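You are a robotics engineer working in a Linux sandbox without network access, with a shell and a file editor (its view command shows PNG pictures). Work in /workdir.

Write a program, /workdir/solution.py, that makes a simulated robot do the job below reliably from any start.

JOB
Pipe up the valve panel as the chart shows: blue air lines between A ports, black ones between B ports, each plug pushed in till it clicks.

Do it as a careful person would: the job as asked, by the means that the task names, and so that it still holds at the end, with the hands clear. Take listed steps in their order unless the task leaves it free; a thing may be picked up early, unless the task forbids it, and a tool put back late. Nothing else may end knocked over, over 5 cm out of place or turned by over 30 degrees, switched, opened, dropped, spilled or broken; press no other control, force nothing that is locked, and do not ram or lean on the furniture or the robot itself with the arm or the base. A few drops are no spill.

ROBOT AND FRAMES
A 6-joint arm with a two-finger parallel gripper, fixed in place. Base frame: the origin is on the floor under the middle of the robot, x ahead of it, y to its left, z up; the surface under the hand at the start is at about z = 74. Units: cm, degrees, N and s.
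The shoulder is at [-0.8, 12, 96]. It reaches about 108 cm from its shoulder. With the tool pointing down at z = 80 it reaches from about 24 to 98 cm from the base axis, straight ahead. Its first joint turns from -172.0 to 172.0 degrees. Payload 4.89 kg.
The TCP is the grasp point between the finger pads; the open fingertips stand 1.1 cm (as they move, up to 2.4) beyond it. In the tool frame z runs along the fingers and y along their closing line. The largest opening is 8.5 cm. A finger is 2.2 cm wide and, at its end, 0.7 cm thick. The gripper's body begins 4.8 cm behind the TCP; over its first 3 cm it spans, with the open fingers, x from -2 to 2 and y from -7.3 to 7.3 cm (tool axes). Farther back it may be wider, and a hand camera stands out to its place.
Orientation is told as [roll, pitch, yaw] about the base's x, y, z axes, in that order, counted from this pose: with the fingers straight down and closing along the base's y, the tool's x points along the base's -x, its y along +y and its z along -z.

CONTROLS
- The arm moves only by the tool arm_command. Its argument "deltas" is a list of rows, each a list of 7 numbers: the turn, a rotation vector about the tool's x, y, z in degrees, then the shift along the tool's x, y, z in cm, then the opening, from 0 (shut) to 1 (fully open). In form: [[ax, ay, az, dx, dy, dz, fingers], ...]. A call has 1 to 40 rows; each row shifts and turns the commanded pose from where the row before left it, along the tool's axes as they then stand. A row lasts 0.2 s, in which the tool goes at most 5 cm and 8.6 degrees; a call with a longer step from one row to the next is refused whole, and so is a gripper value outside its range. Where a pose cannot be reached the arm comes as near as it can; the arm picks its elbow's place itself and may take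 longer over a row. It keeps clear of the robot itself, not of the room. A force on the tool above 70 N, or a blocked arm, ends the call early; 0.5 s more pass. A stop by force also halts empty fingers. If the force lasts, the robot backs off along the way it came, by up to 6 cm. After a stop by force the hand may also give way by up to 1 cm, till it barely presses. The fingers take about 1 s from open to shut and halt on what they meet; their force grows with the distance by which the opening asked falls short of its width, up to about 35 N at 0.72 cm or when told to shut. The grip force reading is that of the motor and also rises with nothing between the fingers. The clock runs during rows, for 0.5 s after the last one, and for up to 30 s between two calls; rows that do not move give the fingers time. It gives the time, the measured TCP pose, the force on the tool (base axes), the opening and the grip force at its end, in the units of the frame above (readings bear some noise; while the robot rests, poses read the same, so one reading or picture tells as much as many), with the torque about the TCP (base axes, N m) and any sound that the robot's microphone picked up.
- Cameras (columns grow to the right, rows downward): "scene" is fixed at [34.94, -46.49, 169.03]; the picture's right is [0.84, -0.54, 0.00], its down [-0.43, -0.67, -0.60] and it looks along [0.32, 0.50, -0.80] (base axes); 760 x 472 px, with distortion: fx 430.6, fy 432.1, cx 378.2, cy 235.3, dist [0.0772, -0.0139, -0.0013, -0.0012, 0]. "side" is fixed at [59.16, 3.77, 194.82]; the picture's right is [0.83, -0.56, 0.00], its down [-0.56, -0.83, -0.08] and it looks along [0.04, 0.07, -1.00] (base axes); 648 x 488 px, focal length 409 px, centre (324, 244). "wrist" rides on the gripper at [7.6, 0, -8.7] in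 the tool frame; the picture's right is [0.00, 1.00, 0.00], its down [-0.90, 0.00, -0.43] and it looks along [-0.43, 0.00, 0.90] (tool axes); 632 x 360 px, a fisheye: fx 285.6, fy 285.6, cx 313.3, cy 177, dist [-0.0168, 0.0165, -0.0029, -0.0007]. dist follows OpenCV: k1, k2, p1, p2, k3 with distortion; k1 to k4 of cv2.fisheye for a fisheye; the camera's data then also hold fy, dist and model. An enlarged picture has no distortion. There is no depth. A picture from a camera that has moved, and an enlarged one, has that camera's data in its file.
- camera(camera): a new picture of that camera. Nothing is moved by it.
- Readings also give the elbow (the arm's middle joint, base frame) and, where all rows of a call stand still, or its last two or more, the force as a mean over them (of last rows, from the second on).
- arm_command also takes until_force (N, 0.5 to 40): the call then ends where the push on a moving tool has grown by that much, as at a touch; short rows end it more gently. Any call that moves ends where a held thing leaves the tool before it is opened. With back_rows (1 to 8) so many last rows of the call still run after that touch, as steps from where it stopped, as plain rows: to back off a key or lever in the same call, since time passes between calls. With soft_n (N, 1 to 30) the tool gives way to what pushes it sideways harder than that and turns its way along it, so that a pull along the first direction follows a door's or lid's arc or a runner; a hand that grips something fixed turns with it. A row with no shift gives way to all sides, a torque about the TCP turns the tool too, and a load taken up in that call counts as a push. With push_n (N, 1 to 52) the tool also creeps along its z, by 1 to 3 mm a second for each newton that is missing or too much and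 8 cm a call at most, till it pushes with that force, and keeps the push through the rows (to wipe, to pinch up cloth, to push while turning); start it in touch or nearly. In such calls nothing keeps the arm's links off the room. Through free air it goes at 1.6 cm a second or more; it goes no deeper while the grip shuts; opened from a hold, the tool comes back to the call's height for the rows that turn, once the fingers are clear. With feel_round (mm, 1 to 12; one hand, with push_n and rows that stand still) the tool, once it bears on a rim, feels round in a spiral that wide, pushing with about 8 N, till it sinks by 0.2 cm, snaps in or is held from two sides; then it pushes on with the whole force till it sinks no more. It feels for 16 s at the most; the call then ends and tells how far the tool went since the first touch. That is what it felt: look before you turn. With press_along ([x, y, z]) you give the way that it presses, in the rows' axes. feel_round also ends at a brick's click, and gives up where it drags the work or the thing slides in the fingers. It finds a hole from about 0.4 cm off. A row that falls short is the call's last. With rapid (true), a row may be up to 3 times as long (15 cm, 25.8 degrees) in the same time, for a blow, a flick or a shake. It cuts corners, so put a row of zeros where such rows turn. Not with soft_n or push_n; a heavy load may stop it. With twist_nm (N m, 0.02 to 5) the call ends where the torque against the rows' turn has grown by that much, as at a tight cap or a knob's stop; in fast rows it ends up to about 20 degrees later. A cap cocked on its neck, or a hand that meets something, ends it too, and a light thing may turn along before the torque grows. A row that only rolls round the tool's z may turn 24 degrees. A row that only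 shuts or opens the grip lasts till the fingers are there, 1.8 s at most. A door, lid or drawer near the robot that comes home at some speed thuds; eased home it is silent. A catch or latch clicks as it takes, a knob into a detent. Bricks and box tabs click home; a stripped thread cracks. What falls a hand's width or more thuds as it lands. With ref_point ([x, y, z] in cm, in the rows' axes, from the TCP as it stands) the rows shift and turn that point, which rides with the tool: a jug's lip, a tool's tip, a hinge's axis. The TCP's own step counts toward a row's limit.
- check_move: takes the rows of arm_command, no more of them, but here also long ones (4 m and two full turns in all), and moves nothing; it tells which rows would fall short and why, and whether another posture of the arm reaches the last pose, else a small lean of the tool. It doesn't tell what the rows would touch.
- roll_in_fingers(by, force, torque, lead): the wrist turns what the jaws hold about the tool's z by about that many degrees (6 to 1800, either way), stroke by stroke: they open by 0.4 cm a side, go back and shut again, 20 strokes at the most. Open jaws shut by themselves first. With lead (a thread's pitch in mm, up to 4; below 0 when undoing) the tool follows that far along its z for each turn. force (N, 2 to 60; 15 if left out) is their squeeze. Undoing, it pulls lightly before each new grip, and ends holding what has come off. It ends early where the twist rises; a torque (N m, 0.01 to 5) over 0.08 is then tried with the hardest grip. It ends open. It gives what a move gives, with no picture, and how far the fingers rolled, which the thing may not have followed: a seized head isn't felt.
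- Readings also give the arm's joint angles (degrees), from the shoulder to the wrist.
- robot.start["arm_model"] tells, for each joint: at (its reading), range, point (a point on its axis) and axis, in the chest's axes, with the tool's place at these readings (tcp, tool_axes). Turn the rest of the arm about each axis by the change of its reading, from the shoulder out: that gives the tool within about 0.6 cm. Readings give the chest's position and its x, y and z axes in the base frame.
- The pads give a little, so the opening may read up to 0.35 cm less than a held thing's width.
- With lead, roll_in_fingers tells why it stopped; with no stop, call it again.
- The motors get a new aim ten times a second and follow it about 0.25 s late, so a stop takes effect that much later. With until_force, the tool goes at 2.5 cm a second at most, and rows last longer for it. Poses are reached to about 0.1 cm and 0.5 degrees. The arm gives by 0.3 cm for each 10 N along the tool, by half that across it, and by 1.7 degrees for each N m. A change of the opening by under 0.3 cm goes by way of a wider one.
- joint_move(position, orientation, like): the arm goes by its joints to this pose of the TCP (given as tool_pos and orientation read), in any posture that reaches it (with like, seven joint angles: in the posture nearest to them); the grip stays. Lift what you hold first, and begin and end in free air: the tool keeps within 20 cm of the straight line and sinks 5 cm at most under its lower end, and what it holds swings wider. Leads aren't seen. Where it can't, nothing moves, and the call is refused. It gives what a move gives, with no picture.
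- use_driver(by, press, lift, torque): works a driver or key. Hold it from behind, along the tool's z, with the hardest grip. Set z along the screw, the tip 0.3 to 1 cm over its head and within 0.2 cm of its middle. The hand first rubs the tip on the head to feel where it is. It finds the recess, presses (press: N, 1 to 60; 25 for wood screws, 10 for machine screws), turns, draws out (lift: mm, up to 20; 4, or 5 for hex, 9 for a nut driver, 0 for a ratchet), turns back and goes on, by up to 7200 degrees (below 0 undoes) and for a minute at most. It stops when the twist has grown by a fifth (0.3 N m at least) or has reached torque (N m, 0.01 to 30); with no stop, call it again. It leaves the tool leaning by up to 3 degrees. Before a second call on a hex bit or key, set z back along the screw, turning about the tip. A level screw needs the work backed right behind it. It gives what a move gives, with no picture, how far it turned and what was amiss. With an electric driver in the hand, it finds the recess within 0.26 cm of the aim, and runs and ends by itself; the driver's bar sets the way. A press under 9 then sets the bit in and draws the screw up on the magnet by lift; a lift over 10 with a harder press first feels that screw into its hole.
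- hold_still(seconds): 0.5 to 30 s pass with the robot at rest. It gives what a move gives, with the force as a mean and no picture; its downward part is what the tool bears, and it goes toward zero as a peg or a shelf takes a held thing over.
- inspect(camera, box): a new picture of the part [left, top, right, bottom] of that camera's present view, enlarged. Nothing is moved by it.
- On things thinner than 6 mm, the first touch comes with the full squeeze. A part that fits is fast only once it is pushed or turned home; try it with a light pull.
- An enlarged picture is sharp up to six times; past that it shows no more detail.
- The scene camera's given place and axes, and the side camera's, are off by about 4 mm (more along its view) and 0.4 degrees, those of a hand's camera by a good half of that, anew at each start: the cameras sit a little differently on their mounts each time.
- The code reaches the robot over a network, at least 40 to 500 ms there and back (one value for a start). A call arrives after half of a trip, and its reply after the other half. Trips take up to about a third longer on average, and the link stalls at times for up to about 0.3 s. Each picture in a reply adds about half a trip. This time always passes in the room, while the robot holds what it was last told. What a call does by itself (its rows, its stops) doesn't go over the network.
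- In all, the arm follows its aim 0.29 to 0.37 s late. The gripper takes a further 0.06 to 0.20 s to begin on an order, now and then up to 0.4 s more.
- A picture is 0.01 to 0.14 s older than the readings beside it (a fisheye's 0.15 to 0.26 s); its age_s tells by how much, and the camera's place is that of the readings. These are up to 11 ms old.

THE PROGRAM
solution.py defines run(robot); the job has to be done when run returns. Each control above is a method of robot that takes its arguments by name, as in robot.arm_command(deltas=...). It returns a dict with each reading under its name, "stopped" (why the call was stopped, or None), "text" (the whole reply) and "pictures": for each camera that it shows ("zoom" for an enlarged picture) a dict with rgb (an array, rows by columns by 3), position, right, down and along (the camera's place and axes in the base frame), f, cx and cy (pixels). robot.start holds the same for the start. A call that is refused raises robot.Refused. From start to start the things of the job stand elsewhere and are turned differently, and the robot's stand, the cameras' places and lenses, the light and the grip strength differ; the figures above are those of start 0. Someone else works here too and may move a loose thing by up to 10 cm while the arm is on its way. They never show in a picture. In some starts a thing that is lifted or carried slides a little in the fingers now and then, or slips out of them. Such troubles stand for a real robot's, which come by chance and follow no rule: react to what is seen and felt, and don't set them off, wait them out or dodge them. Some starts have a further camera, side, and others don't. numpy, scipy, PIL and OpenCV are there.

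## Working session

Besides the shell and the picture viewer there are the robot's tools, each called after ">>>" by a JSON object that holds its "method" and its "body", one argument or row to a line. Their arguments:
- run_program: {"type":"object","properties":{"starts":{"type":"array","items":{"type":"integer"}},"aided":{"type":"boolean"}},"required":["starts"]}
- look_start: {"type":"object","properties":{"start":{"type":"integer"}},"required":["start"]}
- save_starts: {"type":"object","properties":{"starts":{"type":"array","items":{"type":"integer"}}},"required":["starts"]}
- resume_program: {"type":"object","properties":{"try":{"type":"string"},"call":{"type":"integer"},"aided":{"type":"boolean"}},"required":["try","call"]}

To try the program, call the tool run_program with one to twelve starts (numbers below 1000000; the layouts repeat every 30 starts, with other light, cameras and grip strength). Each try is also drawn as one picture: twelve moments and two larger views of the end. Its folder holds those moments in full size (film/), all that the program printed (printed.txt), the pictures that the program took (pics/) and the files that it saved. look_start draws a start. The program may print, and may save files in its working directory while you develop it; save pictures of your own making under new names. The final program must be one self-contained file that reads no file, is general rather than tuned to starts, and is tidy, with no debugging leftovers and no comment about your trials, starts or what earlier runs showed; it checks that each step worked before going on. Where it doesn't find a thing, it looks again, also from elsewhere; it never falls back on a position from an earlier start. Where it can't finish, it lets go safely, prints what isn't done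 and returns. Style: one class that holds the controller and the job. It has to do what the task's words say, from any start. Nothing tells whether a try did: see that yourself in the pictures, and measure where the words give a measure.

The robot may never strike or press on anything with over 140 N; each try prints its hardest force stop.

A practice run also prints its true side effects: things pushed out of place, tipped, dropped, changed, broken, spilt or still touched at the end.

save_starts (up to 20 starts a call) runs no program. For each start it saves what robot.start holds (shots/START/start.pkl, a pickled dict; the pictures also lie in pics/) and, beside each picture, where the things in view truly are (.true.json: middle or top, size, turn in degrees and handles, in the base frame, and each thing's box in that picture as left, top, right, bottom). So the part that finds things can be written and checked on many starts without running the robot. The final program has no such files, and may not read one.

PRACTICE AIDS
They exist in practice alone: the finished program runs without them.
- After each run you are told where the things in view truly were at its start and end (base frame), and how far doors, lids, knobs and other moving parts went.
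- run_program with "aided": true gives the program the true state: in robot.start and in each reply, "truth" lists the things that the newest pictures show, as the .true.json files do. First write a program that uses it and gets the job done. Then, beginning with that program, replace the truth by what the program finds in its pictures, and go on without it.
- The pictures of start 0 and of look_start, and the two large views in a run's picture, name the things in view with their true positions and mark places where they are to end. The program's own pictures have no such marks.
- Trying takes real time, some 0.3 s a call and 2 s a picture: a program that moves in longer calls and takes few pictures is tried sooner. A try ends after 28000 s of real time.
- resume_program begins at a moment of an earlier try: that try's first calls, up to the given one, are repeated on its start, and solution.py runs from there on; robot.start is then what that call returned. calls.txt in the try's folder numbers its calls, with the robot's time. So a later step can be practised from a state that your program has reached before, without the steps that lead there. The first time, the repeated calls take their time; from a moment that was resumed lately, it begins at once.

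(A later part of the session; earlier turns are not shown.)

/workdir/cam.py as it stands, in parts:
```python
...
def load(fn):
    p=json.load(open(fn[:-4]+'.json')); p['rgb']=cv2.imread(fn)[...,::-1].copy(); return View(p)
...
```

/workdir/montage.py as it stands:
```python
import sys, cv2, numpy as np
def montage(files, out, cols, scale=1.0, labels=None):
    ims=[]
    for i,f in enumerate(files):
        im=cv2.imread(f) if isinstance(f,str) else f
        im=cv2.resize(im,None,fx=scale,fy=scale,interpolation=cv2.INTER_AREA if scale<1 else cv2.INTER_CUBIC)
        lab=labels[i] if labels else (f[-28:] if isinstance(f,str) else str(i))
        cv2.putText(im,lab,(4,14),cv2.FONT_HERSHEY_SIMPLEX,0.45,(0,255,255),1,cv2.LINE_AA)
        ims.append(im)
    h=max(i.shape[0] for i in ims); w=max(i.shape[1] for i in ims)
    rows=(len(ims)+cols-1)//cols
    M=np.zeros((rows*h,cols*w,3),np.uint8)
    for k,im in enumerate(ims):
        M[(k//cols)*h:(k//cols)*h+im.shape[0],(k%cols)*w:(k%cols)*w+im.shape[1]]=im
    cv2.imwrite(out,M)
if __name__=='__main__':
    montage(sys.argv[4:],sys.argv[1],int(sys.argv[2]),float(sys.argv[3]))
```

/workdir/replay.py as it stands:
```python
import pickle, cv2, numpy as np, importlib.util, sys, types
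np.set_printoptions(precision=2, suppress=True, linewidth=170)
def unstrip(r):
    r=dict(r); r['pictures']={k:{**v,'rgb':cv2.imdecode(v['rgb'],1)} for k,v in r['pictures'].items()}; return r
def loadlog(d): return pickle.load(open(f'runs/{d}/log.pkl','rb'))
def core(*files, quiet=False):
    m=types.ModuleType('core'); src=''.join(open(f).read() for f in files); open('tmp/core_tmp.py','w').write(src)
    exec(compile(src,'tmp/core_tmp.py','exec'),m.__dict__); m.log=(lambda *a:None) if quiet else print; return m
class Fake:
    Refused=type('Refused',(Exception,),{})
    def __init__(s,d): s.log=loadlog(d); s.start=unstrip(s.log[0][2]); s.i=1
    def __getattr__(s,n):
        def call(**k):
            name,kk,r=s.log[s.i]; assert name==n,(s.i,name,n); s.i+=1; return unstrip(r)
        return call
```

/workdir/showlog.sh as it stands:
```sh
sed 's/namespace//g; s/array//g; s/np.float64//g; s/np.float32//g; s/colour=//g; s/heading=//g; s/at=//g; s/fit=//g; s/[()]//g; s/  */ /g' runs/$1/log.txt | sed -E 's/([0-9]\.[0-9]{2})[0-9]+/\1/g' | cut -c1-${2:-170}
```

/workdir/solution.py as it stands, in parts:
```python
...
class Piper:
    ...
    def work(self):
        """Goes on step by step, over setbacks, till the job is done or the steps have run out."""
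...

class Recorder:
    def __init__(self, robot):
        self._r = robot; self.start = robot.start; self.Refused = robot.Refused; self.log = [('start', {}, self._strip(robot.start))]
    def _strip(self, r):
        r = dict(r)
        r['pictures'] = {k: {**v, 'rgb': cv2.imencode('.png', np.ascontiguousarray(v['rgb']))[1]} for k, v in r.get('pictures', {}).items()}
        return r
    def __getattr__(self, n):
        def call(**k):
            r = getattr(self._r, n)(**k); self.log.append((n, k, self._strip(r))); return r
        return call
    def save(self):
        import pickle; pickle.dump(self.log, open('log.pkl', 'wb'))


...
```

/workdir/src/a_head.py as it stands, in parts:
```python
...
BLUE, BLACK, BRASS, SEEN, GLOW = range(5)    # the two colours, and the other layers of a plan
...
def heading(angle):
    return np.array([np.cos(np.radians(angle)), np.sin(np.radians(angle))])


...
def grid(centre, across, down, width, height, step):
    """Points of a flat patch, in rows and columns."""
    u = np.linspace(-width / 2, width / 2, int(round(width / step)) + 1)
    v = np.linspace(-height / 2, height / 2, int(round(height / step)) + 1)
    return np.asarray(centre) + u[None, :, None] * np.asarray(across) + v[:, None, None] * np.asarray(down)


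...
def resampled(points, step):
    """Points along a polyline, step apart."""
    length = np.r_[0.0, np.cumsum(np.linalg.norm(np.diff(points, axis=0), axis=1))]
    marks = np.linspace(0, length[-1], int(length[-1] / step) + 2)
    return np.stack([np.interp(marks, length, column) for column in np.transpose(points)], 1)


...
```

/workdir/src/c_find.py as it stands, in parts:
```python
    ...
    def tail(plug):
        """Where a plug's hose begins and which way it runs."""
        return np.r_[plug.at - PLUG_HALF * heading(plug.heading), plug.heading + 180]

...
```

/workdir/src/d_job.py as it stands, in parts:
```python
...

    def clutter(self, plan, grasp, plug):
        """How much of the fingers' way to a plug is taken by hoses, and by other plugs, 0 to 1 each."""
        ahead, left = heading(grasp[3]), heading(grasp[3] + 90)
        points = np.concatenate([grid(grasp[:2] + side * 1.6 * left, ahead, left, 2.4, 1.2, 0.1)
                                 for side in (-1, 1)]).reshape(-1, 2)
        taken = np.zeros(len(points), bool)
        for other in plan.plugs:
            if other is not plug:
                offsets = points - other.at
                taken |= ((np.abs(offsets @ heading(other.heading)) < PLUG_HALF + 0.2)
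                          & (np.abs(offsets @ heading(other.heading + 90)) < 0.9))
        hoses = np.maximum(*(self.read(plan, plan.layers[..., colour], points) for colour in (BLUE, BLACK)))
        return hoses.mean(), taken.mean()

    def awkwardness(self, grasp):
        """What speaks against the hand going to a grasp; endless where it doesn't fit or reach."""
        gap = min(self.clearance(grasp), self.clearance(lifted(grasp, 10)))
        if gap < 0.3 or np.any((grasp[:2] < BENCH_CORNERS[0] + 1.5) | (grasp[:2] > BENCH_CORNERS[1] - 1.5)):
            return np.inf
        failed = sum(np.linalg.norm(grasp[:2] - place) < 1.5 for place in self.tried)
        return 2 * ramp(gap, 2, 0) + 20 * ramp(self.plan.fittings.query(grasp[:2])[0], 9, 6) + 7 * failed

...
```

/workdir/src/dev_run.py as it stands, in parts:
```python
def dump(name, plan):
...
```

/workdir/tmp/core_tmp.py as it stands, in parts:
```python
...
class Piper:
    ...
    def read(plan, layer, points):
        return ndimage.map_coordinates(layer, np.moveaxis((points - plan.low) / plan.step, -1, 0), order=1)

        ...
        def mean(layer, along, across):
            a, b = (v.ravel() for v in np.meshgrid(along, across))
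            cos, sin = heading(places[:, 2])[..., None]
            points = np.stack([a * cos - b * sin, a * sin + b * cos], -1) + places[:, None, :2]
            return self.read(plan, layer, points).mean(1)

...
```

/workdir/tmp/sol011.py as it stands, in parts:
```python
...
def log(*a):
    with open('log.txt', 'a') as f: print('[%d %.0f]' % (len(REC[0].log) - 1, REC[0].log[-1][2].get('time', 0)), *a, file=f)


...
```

View /workdir/tmp/m.png

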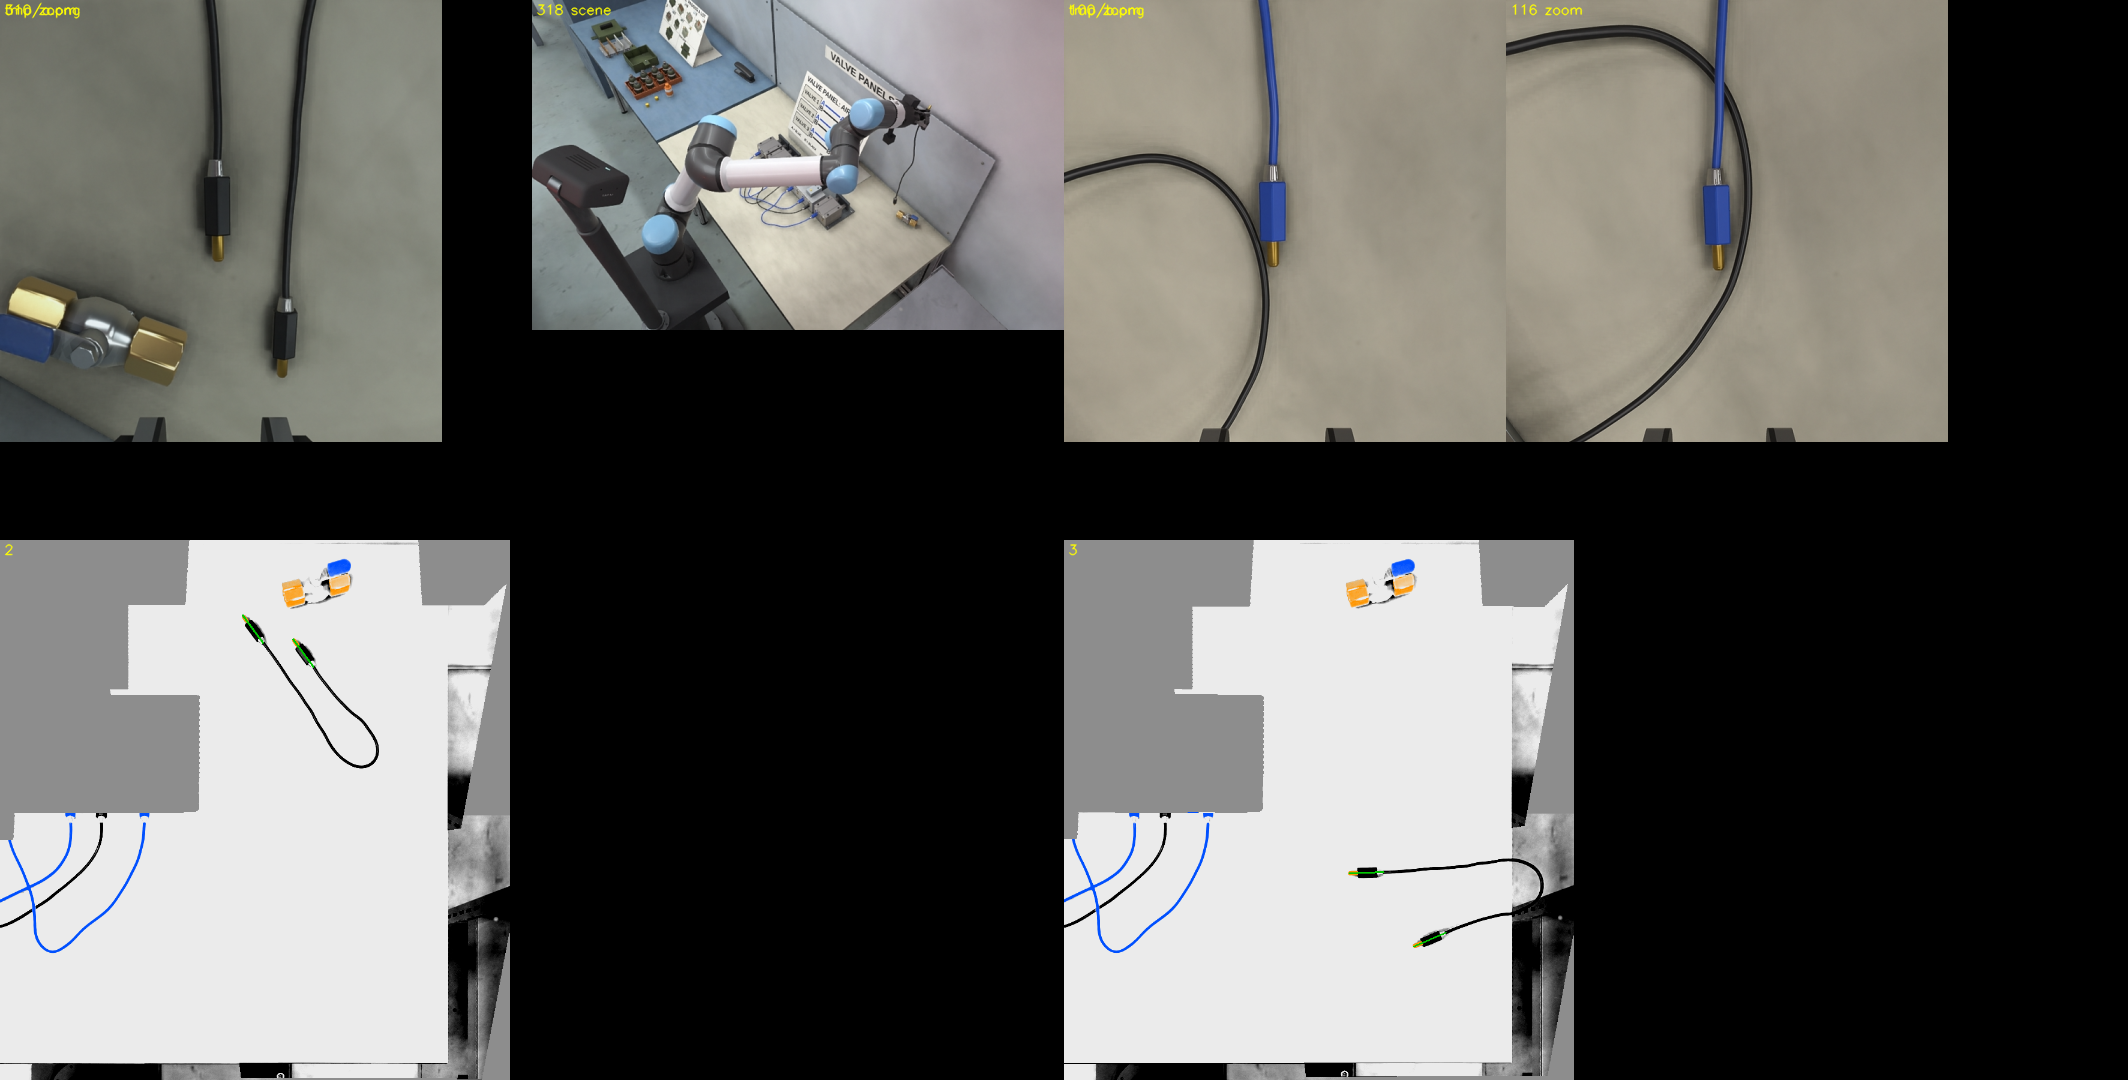

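```bash
cd /workdir; cat > stat2.py <<'EOF'
from replay import *
import glob,re
R=[]
for d in sorted(sum((glob.glob(f'runs/{a}_start*') for a in sys.argv[1:]),[])):
    try: L=loadlog(d[5:])
    except Exception: continue
    T=open(d+'/log.txt').read()
    cal=[l for l in T.split('\n') if ' calib ' in l][-1]; oz=float(re.findall(r'-?\d+\.?\d*',cal.split('[')[2])[2])
    for l in T.split('\n'):
        if '  shut' in l:
            i=int(l[1:].split()[0]); r=L[i][2]; b=L[i-1][2]
            R.append((int(d.split('start')[1]),oz,b['tool_pos'][2],r['tool_pos'][2],r['force'][2],r['gripper_width'],b['force'][2]))
R=np.array(R); pickle.dump(R,open('tmp/picks.pkl','wb'))
for name,z in (('base',R[:,2]),('panel',R[:,2]-R[:,1])):
  print(name)
  for lo in np.arange(76.2,77,0.05):
    q=R[(z>=lo)&(z<lo+.05)]
    if len(q): print('%.2f'%lo,len(q),'Fz med %.1f max %.1f'%(np.median(q[:,4]),q[:,4].max()),'rise %.2f'%np.mean(q[:,3]-q[:,2]),'w',np.percentile(q[:,5],[0,50,100]))
print('oz',sorted(set(np.round(R[:,1],2))))
EOF
python3 stat2.py 014 015 016; grep calib runs/016_start49/log.txt
```

```text
base
76.35 50 Fz med 2.0 max 6.2 rise 0.06 w [1.31 1.4  1.44]
76.40 68 Fz med 1.1 max 3.1 rise 0.03 w [1.27 1.4  1.44]
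76.45 65 Fz med 0.1 max 1.4 rise 0.00 w [1.29 1.4  1.43]
76.50 54 Fz med 0.2 max 1.5 rise 0.00 w [1.23 1.4  1.43]
76.55 31 Fz med 0.1 max 0.9 rise -0.01 w [1.37 1.39 1.43]
76.60 6 Fz med 0.5 max 1.2 rise 0.00 w [1.16 1.4  1.41]
76.65 2 Fz med 0.1 max 0.7 rise 0.01 w [1.35 1.39 1.42]
76.70 5 Fz med 2.7 max 3.9 rise 0.04 w [1.36 1.39 1.4 ]
76.75 4 Fz med 0.2 max 1.7 rise 0.02 w [1.36 1.38 1.42]
76.80 4 Fz med 1.1 max 2.5 rise 0.03 w [1.23 1.33 1.37]
76.85 1 Fz med 1.7 max 1.7 rise 0.08 w [1.37 1.37 1.37]
panel
76.35 5 Fz med 1.8 max 4.6 rise 0.05 w [1.4  1.4  1.41]
76.40 50 Fz med 1.4 max 6.2 rise 0.04 w [1.31 1.4  1.44]
76.45 98 Fz med 0.6 max 6.1 rise 0.02 w [1.23 1.4  1.44]
76.50 96 Fz med 0.3 max 5.1 rise 0.01 w [1.23 1.4  1.43]
76.55 21 Fz med 0.2 max 1.3 rise -0.01 w [1.16 1.39 1.43]
76.60 5 Fz med 0.0 max 0.4 rise 0.01 w [1.39 1.4  1.41]
76.70 3 Fz med 0.8 max 2.5 rise 0.03 w [1.23 1.34 1.37]
76.75 9 Fz med 1.3 max 3.9 rise 0.03 w [1.32 1.38 1.42]
76.80 3 Fz med 1.7 max 3.6 rise 0.05 w [1.37 1.39 1.42]
oz [np.float64(-0.12), np.float64(-0.11), np.float64(-0.09), np.float64(-0.07), np.float64(-0.06), np.float64(-0.05), np.float64(-0.04), np.float64(-0.03), np.float64(-0.02), np.float64(-0.01), np.float64(-0.0), np.float64(0.01), np.float64(0.05), np.float64(0.07), np.float64(0.08)]
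[15 0] calib 30 0.0056320979809240815 [57.45 -5.03 -0.03] -0.07316109833674195 [-0.08  0.01 -0.26 -0.02  0.17 -0.  ]
```

```bash
cd /workdir; sh showlog.sh 016_start54 230 | awk '/^\[([0-9]|[0-9][0-9]|1[0-9][0-9]) /' | grep "options\|pick\|line\|hold\|mate"; python3 - <<'EOF'
import cv2,glob
from montage import montage
fs=[f for f in sorted(glob.glob('runs/016_start54/plan_*.png')) if int(f[-8:-4])<200]
ims=[cv2.imread(f)[50:850,100:1100] for f in fs]
montage(ims,'tmp/m.png',4,0.5,[f[-8:] for f in fs])
EOF
```

```text
[23 0] options [2.3, 0, [ 3.99, 43.62], 4.0, 0, [-1.64, 38.81], 10.2, 0, 'hose', 0.7, 1, [ 9.17, 37.92], 7.7, 1, 'hose', 2.1, 0, [11.47, 31.38], 1.7, 0, [18.91, 31.35], 7.7, 0, 'hose']
[23 0] line 1, 5 5 [-6.17, 1, 5, [-18. , 23.6], 1.69, -1, 1, [-16. , -0.9]]
[25 0] pick 1, [ 9.18, 37.9 ], -14.0, 0.97 0.0, 0.0 [ 8.5 38.06 76.5 -14. 0. ]
[37 0] hold 1.68 2.48 0.8
[48 0] mate 5 [1, [-18.69, 26.48], 93.0, 0.93]
[50 0] pick 1, [-18.74, 26.71], 93.0, 0.98 0.0, 0.0 [-18.7 26.01 76.5 93. 0. ]
[57 0] hold 1.54 2.36 0.81
[72 0] options [0.3, 0, [ 3.99, 43.62], 1.9, 0, [-1.66, 38.8 ], 8.1, 0, 'hose', 2.1, 0, [11.51, 31.36], 1.7, 0, [18.95, 31.36], 7.9, 0, 'hose']
[72 0] line 2, 8 8 [-4.99, 1, 8, [-20., 18.], 4.24, -1, 2, [-16. , -13.5]]
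[74 0] pick 0, [ 3.89, 43.63], 12.0, 1.0 0.0, 0.0 [ 3.21 43.48 76.5 12. 0. ]
[88 0] hold 1.76 2.56 0.8
[98 0] mate 8 [0, [-19.56, 8.6 ], 62.0, 0.96]
[100 0] pick 0, [-19.62, 8.56], 61.0, 1.0 0.12, 0.0 [-19.96 7.95 76.75 61. 0. ]
[114 0] mate 8 [0, [-15.98, 11.61], 67.0, 0.96]
[116 0] pick 0, [-16.01, 11.86], 68.0, 1.0 0.13, 0.0 [-16.27 11.22 76.75 68. 0. ]
[123 0] hold 1.58 2.46 0.87
[136 0] options [2.1, 0, [11.46, 31.37], 1.6, 0, [18.93, 31.34], 7.8, 0, 'hose']
[136 0] line 0, 4 4 [-6.67, 1, 4, [-18. , 31.4], 0.82, -1, 0, [-24. , 2.9]]
[138 0] pick 0, [18.89, 31.37], -27.0, 0.98 0.0, 0.0 [ 18.27 31.69 76.5 -27. 0. ]
[152 0] hold 1.56 2.38 0.81
[163 0] mate 4 [0, [-18.93, 27.59], 79.0, 0.99]
[165 0] pick 0, [-19.02, 27.75], 80.0, 1.0 0.0, 0.0 [-19.14 27.07 76.5 80. 0. ]
[172 0] hold 1.62 2.44 0.81
[185 0] options []
[191 0] options [0.6, 0, [ 11.02, -37.09], 0.3, 0, [ 4.68, -40.99], 8.4, 0, 'hose', 10.3, 1, 'hose', 1.5, 1, [ 16.96, -42.4 ], 1.8, 1, [ 12.79, -48.5 ], 7.9, 1, 'hose']
[191 0] line 6, 10 6 [2.49, 1, 10, [-22. , 0.9], -6.67, -1, 6, [-18. , -28.3]]
[193 0] pick 0, [ 4.68, -41.02], 3.0, 1.0 1.39e-05, 0.0 [ 3.98 -41.06 76.5 3. 0. ]
```

View /workdir/tmp/m.png

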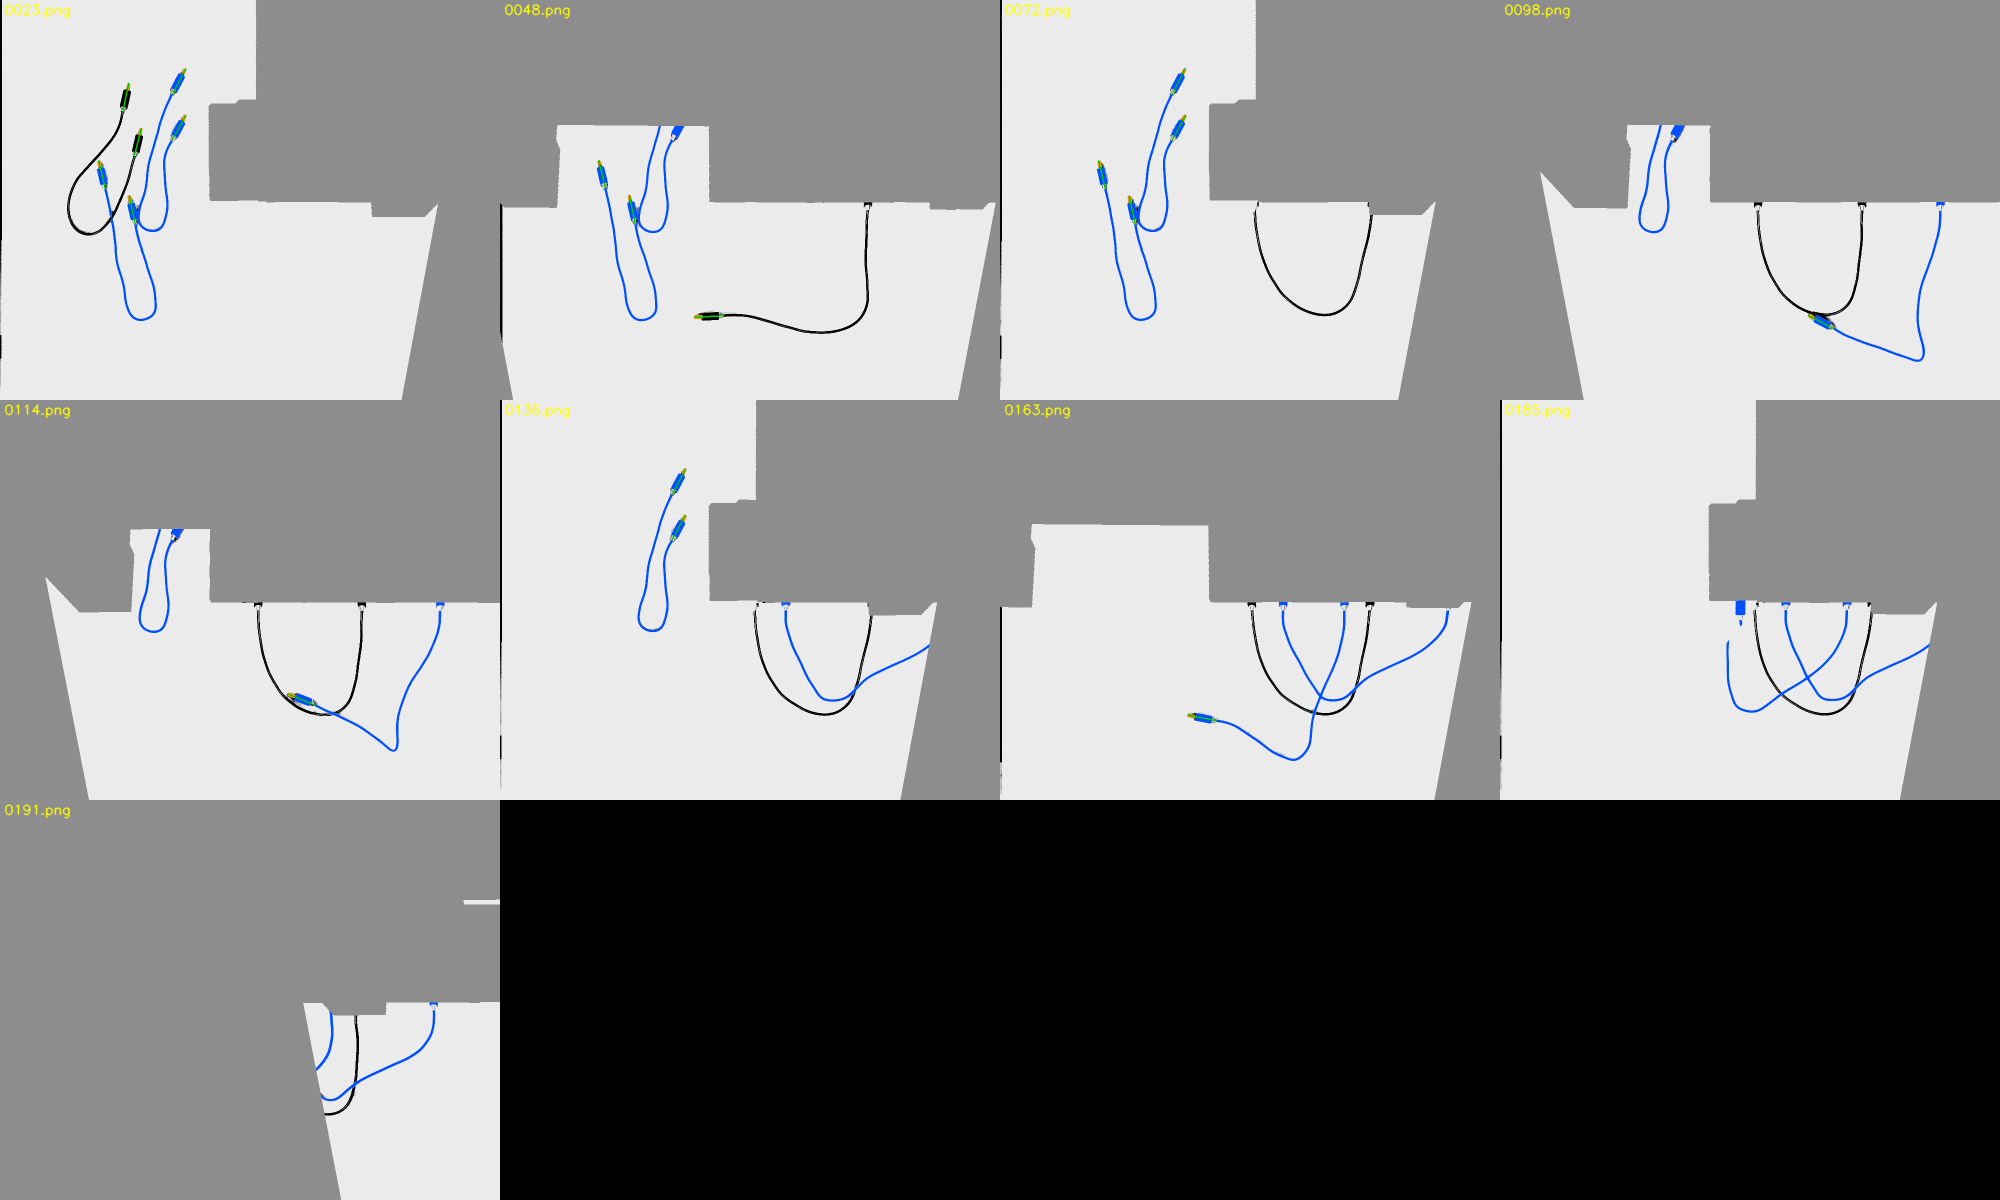

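```bash
cd /workdir; cat > collect.py <<'EOF'
from replay import *
import glob,os
def go(d):
    src=open(f'runs/{d}/solution.py').read(); src=src[:src.index('class Recorder')]
    m=types.ModuleType('c'); exec(compile(src,d,'exec'),m.__dict__); m.log=lambda *a:None; m.dump=lambda *a:None; m.dev_scene=lambda p:p.robot.camera(camera='scene')
    f=Fake(d); p=m.Piper(f); out=[]
    def keep(kind,lines):
        pl=p.plan
        out.append(dict(run=d,i=f.i-1,kind=kind,lines=lines,plugs=pl.plugs,low=pl.low,step=pl.step,png=cv2.imencode('.png',np.hstack([np.clip(pl.layers[...,k]*(255 if k<4 else 100),0,255).astype(np.uint8) for k in range(5)]))[1],plugged=set(p.plugged),origin=p.origin,turn=p.turn,fixtures=p.fixtures,start={k:v for k,v in f.start.items() if k!='pictures'}))
    ll,fe=p.loose_lines,p.free_end
    def l2(): r=ll(); keep('loose',r); return r
    def f2(*a): r=fe(*a); keep(('mate',a),[r]); return r
    p.loose_lines=l2; p.free_end=f2
    try: p.work()
    except Exception as e: print(d,repr(e))
    pickle.dump(out,open(f'tmp/plans_{d}.pkl','wb')); print(d,len(out),f.i,len(f.log),flush=True)
for d in sys.argv[1:]:
    if os.path.exists(f'runs/{d}/log.pkl') and not os.path.exists(f'tmp/plans_{d}.pkl'): go(d)
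EOF
(OMP_NUM_THREADS=1 python3 collect.py $(ls runs | grep "^01[45]") > tmp/c1.txt 2>&1 &); OMP_NUM_THREADS=1 python3 collect.py $(ls runs | grep "^016") 013_start11 > tmp/c2.txt 2>&1; cat tmp/c1.txt tmp/c2.txt | grep -v "Setback\|All six"
```

```text
Still running in the background as job /tmp/bash_jobs.1000/698b7c57c4a0 (pid 5259).
```

```bash
cd /workdir; cat tmp/c1.txt tmp/c2.txt | grep -v "Setback\|All six" | tr '\n' ';'; cat > plans.py <<'EOF'
from replay import *
import glob
from scipy.spatial import cKDTree
def plans(pat='*'):
    for fn in sorted(glob.glob(f'tmp/plans_{pat}.pkl')):
        for e in pickle.load(open(fn,'rb')):
            L=np.stack(np.hsplit(cv2.imdecode(e['png'],0),5),-1).astype(np.float32)/np.array([255,255,255,255,100],np.float32)
            pl=types.SimpleNamespace(layers=L,low=e['low'],step=e['step'],plugs=e['plugs'])
            thick=cv2.distanceTransform((L[...,2]>0.5).astype(np.uint8),cv2.DIST_L2,5)*pl.step>0.55
            pl.fittings=cKDTree(pl.low+pl.step*np.argwhere(thick))
            yield e,pl
def piper(m,e,pl):
    p=m.Piper(types.SimpleNamespace(start=e['start'])); p.origin,p.turn,p.fixtures,p.plugged,p.plan=e['origin'],e['turn'],e['fixtures'],e['plugged'],pl
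    return p
def draw(L):
    im=np.full(L.shape[:2]+(3,),235.,np.float32)*np.where(L[...,3:4]>0,1,0.6)
    for k,c in enumerate([(255,80,0),(0,0,0),(0,150,255)]): im=im*(1-L[...,k:k+1])+L[...,k:k+1]*np.array(c)
    return im.astype(np.uint8)
EOF
python3 - <<'EOF'
s=open('/workdir/src/d_job.py').read()
old=s[s.index('    def clutter'):s.index('    def awkwardness')]
new='''    def clutter(self, line, plug):
        """How much of other hoses and plugs lies where the fingers go, and across the plug's neck; in square cm."""
        offsets = grid((-2.5, 0), (1, 0), (0, 1), 7.0, 4.4, 0.1)
        along, across = offsets[..., 0], np.abs(offsets[..., 1])
        points = plug.at + offsets @ np.array([heading(plug.heading), heading(plug.heading + 90)])
        own, other, brass = (self.read(self.plan, self.plan.layers[..., layer], points) > 0.8
                             for layer in (plug.colour, 1 - plug.colour, BRASS))
        hose = (line.way if plug is line.plugs[0] else line.way[::-1])[:14]
        itself = (cKDTree(resampled([self.tail(plug)[:2], *hose], 0.1)).query(points)[0] < 0.5) | ((across < 0.85) & (along > -2.5))
        taken = ndimage.binary_opening(other | ((own | brass) & ~itself), np.ones((2, 2)))
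        return 0.01 * np.sum(taken & (along > -2.0)), 0.01 * np.sum(taken & (along <= -2.0) & (across < 0.9))

'''
open('/workdir/tmp/d_try.py','w').write(s.replace(old,new))
EOF
cat > t20.py <<'EOF'
from plans import *
from montage import montage
m=core('src/a_head.py','src/b_map.py','src/c_find.py','tmp/d_try.py',quiet=True)
R=[];seen=set()
for e,pl in plans():
    p=piper(m,e,pl)
    for line in e['lines']:
        if e['kind']!='loose': line.way=line.way[::-1]
        for q in line.plugs:
            key=(e['run'],round(q.at[0]/.7),round(q.at[1]/.7))
            c=p.clutter(line,q)
            pts=q.at+m.grid((-1.5,0),(0,1),(-1,0),8,12,0.08)@np.array([m.heading(q.heading),m.heading(q.heading+90)])
            if key in seen: continue
            seen.add(key)
            R.append((*c,e['run'][-2:]+' %d'%e['i'],draw(np.dstack([p.read(pl,pl.layers[...,k],pts) for k in range(4)]))))
pickle.dump(R,open('tmp/cl.pkl','wb'))
A=np.array([r[:2] for r in R]); print(len(A)); print(np.histogram(A[:,0],[0,.01,.05,.1,.2,.3,.5,.8,1.2,9])[0]); print(np.histogram(A[:,1],[0,.01,.05,.1,.2,.3,.5,.8,1.2,9])[0])
R=[r for r in R if r[0]+r[1]>0.04]; R.sort(key=lambda r:r[0]+r[1])
R=R[::max(1,len(R)//100)]
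montage([r[3] for r in R],'tmp/m.png',18,1.0,['%.2f %.2f'%r[:2] for r in R])
EOF
sed -i 's/(0,255,255),1/(0,0,255),1/' montage.py; python3 t20.py
```

```text
014_start37 15 367 367;014_start41 13 335 335;014_start51 13 326 326;014_start56 18 465 465;015_start30 14 351 351;015_start32 15 389 389;015_start33 13 324 324;015_start35 15 374 374;015_start36 13 324 324;015_start38 13 340 340;015_start39 18 411 411;015_start40 14 348 348;016_start42 15 374 374;016_start43 14 359 359;016_start44 13 328 328;016_start45 25 501 501;016_start46 13 330 330;016_start47 14 351 351;016_start48 13 318 318;016_start49 14 337 337;016_start50 15 375 375;016_start53 14 340 340;016_start54 15 366 366;013_start11 34 669 669;543
[468   0   7   8   7  10  17  15  11]
[483   7   4  10   9  12   8   4   6]
```

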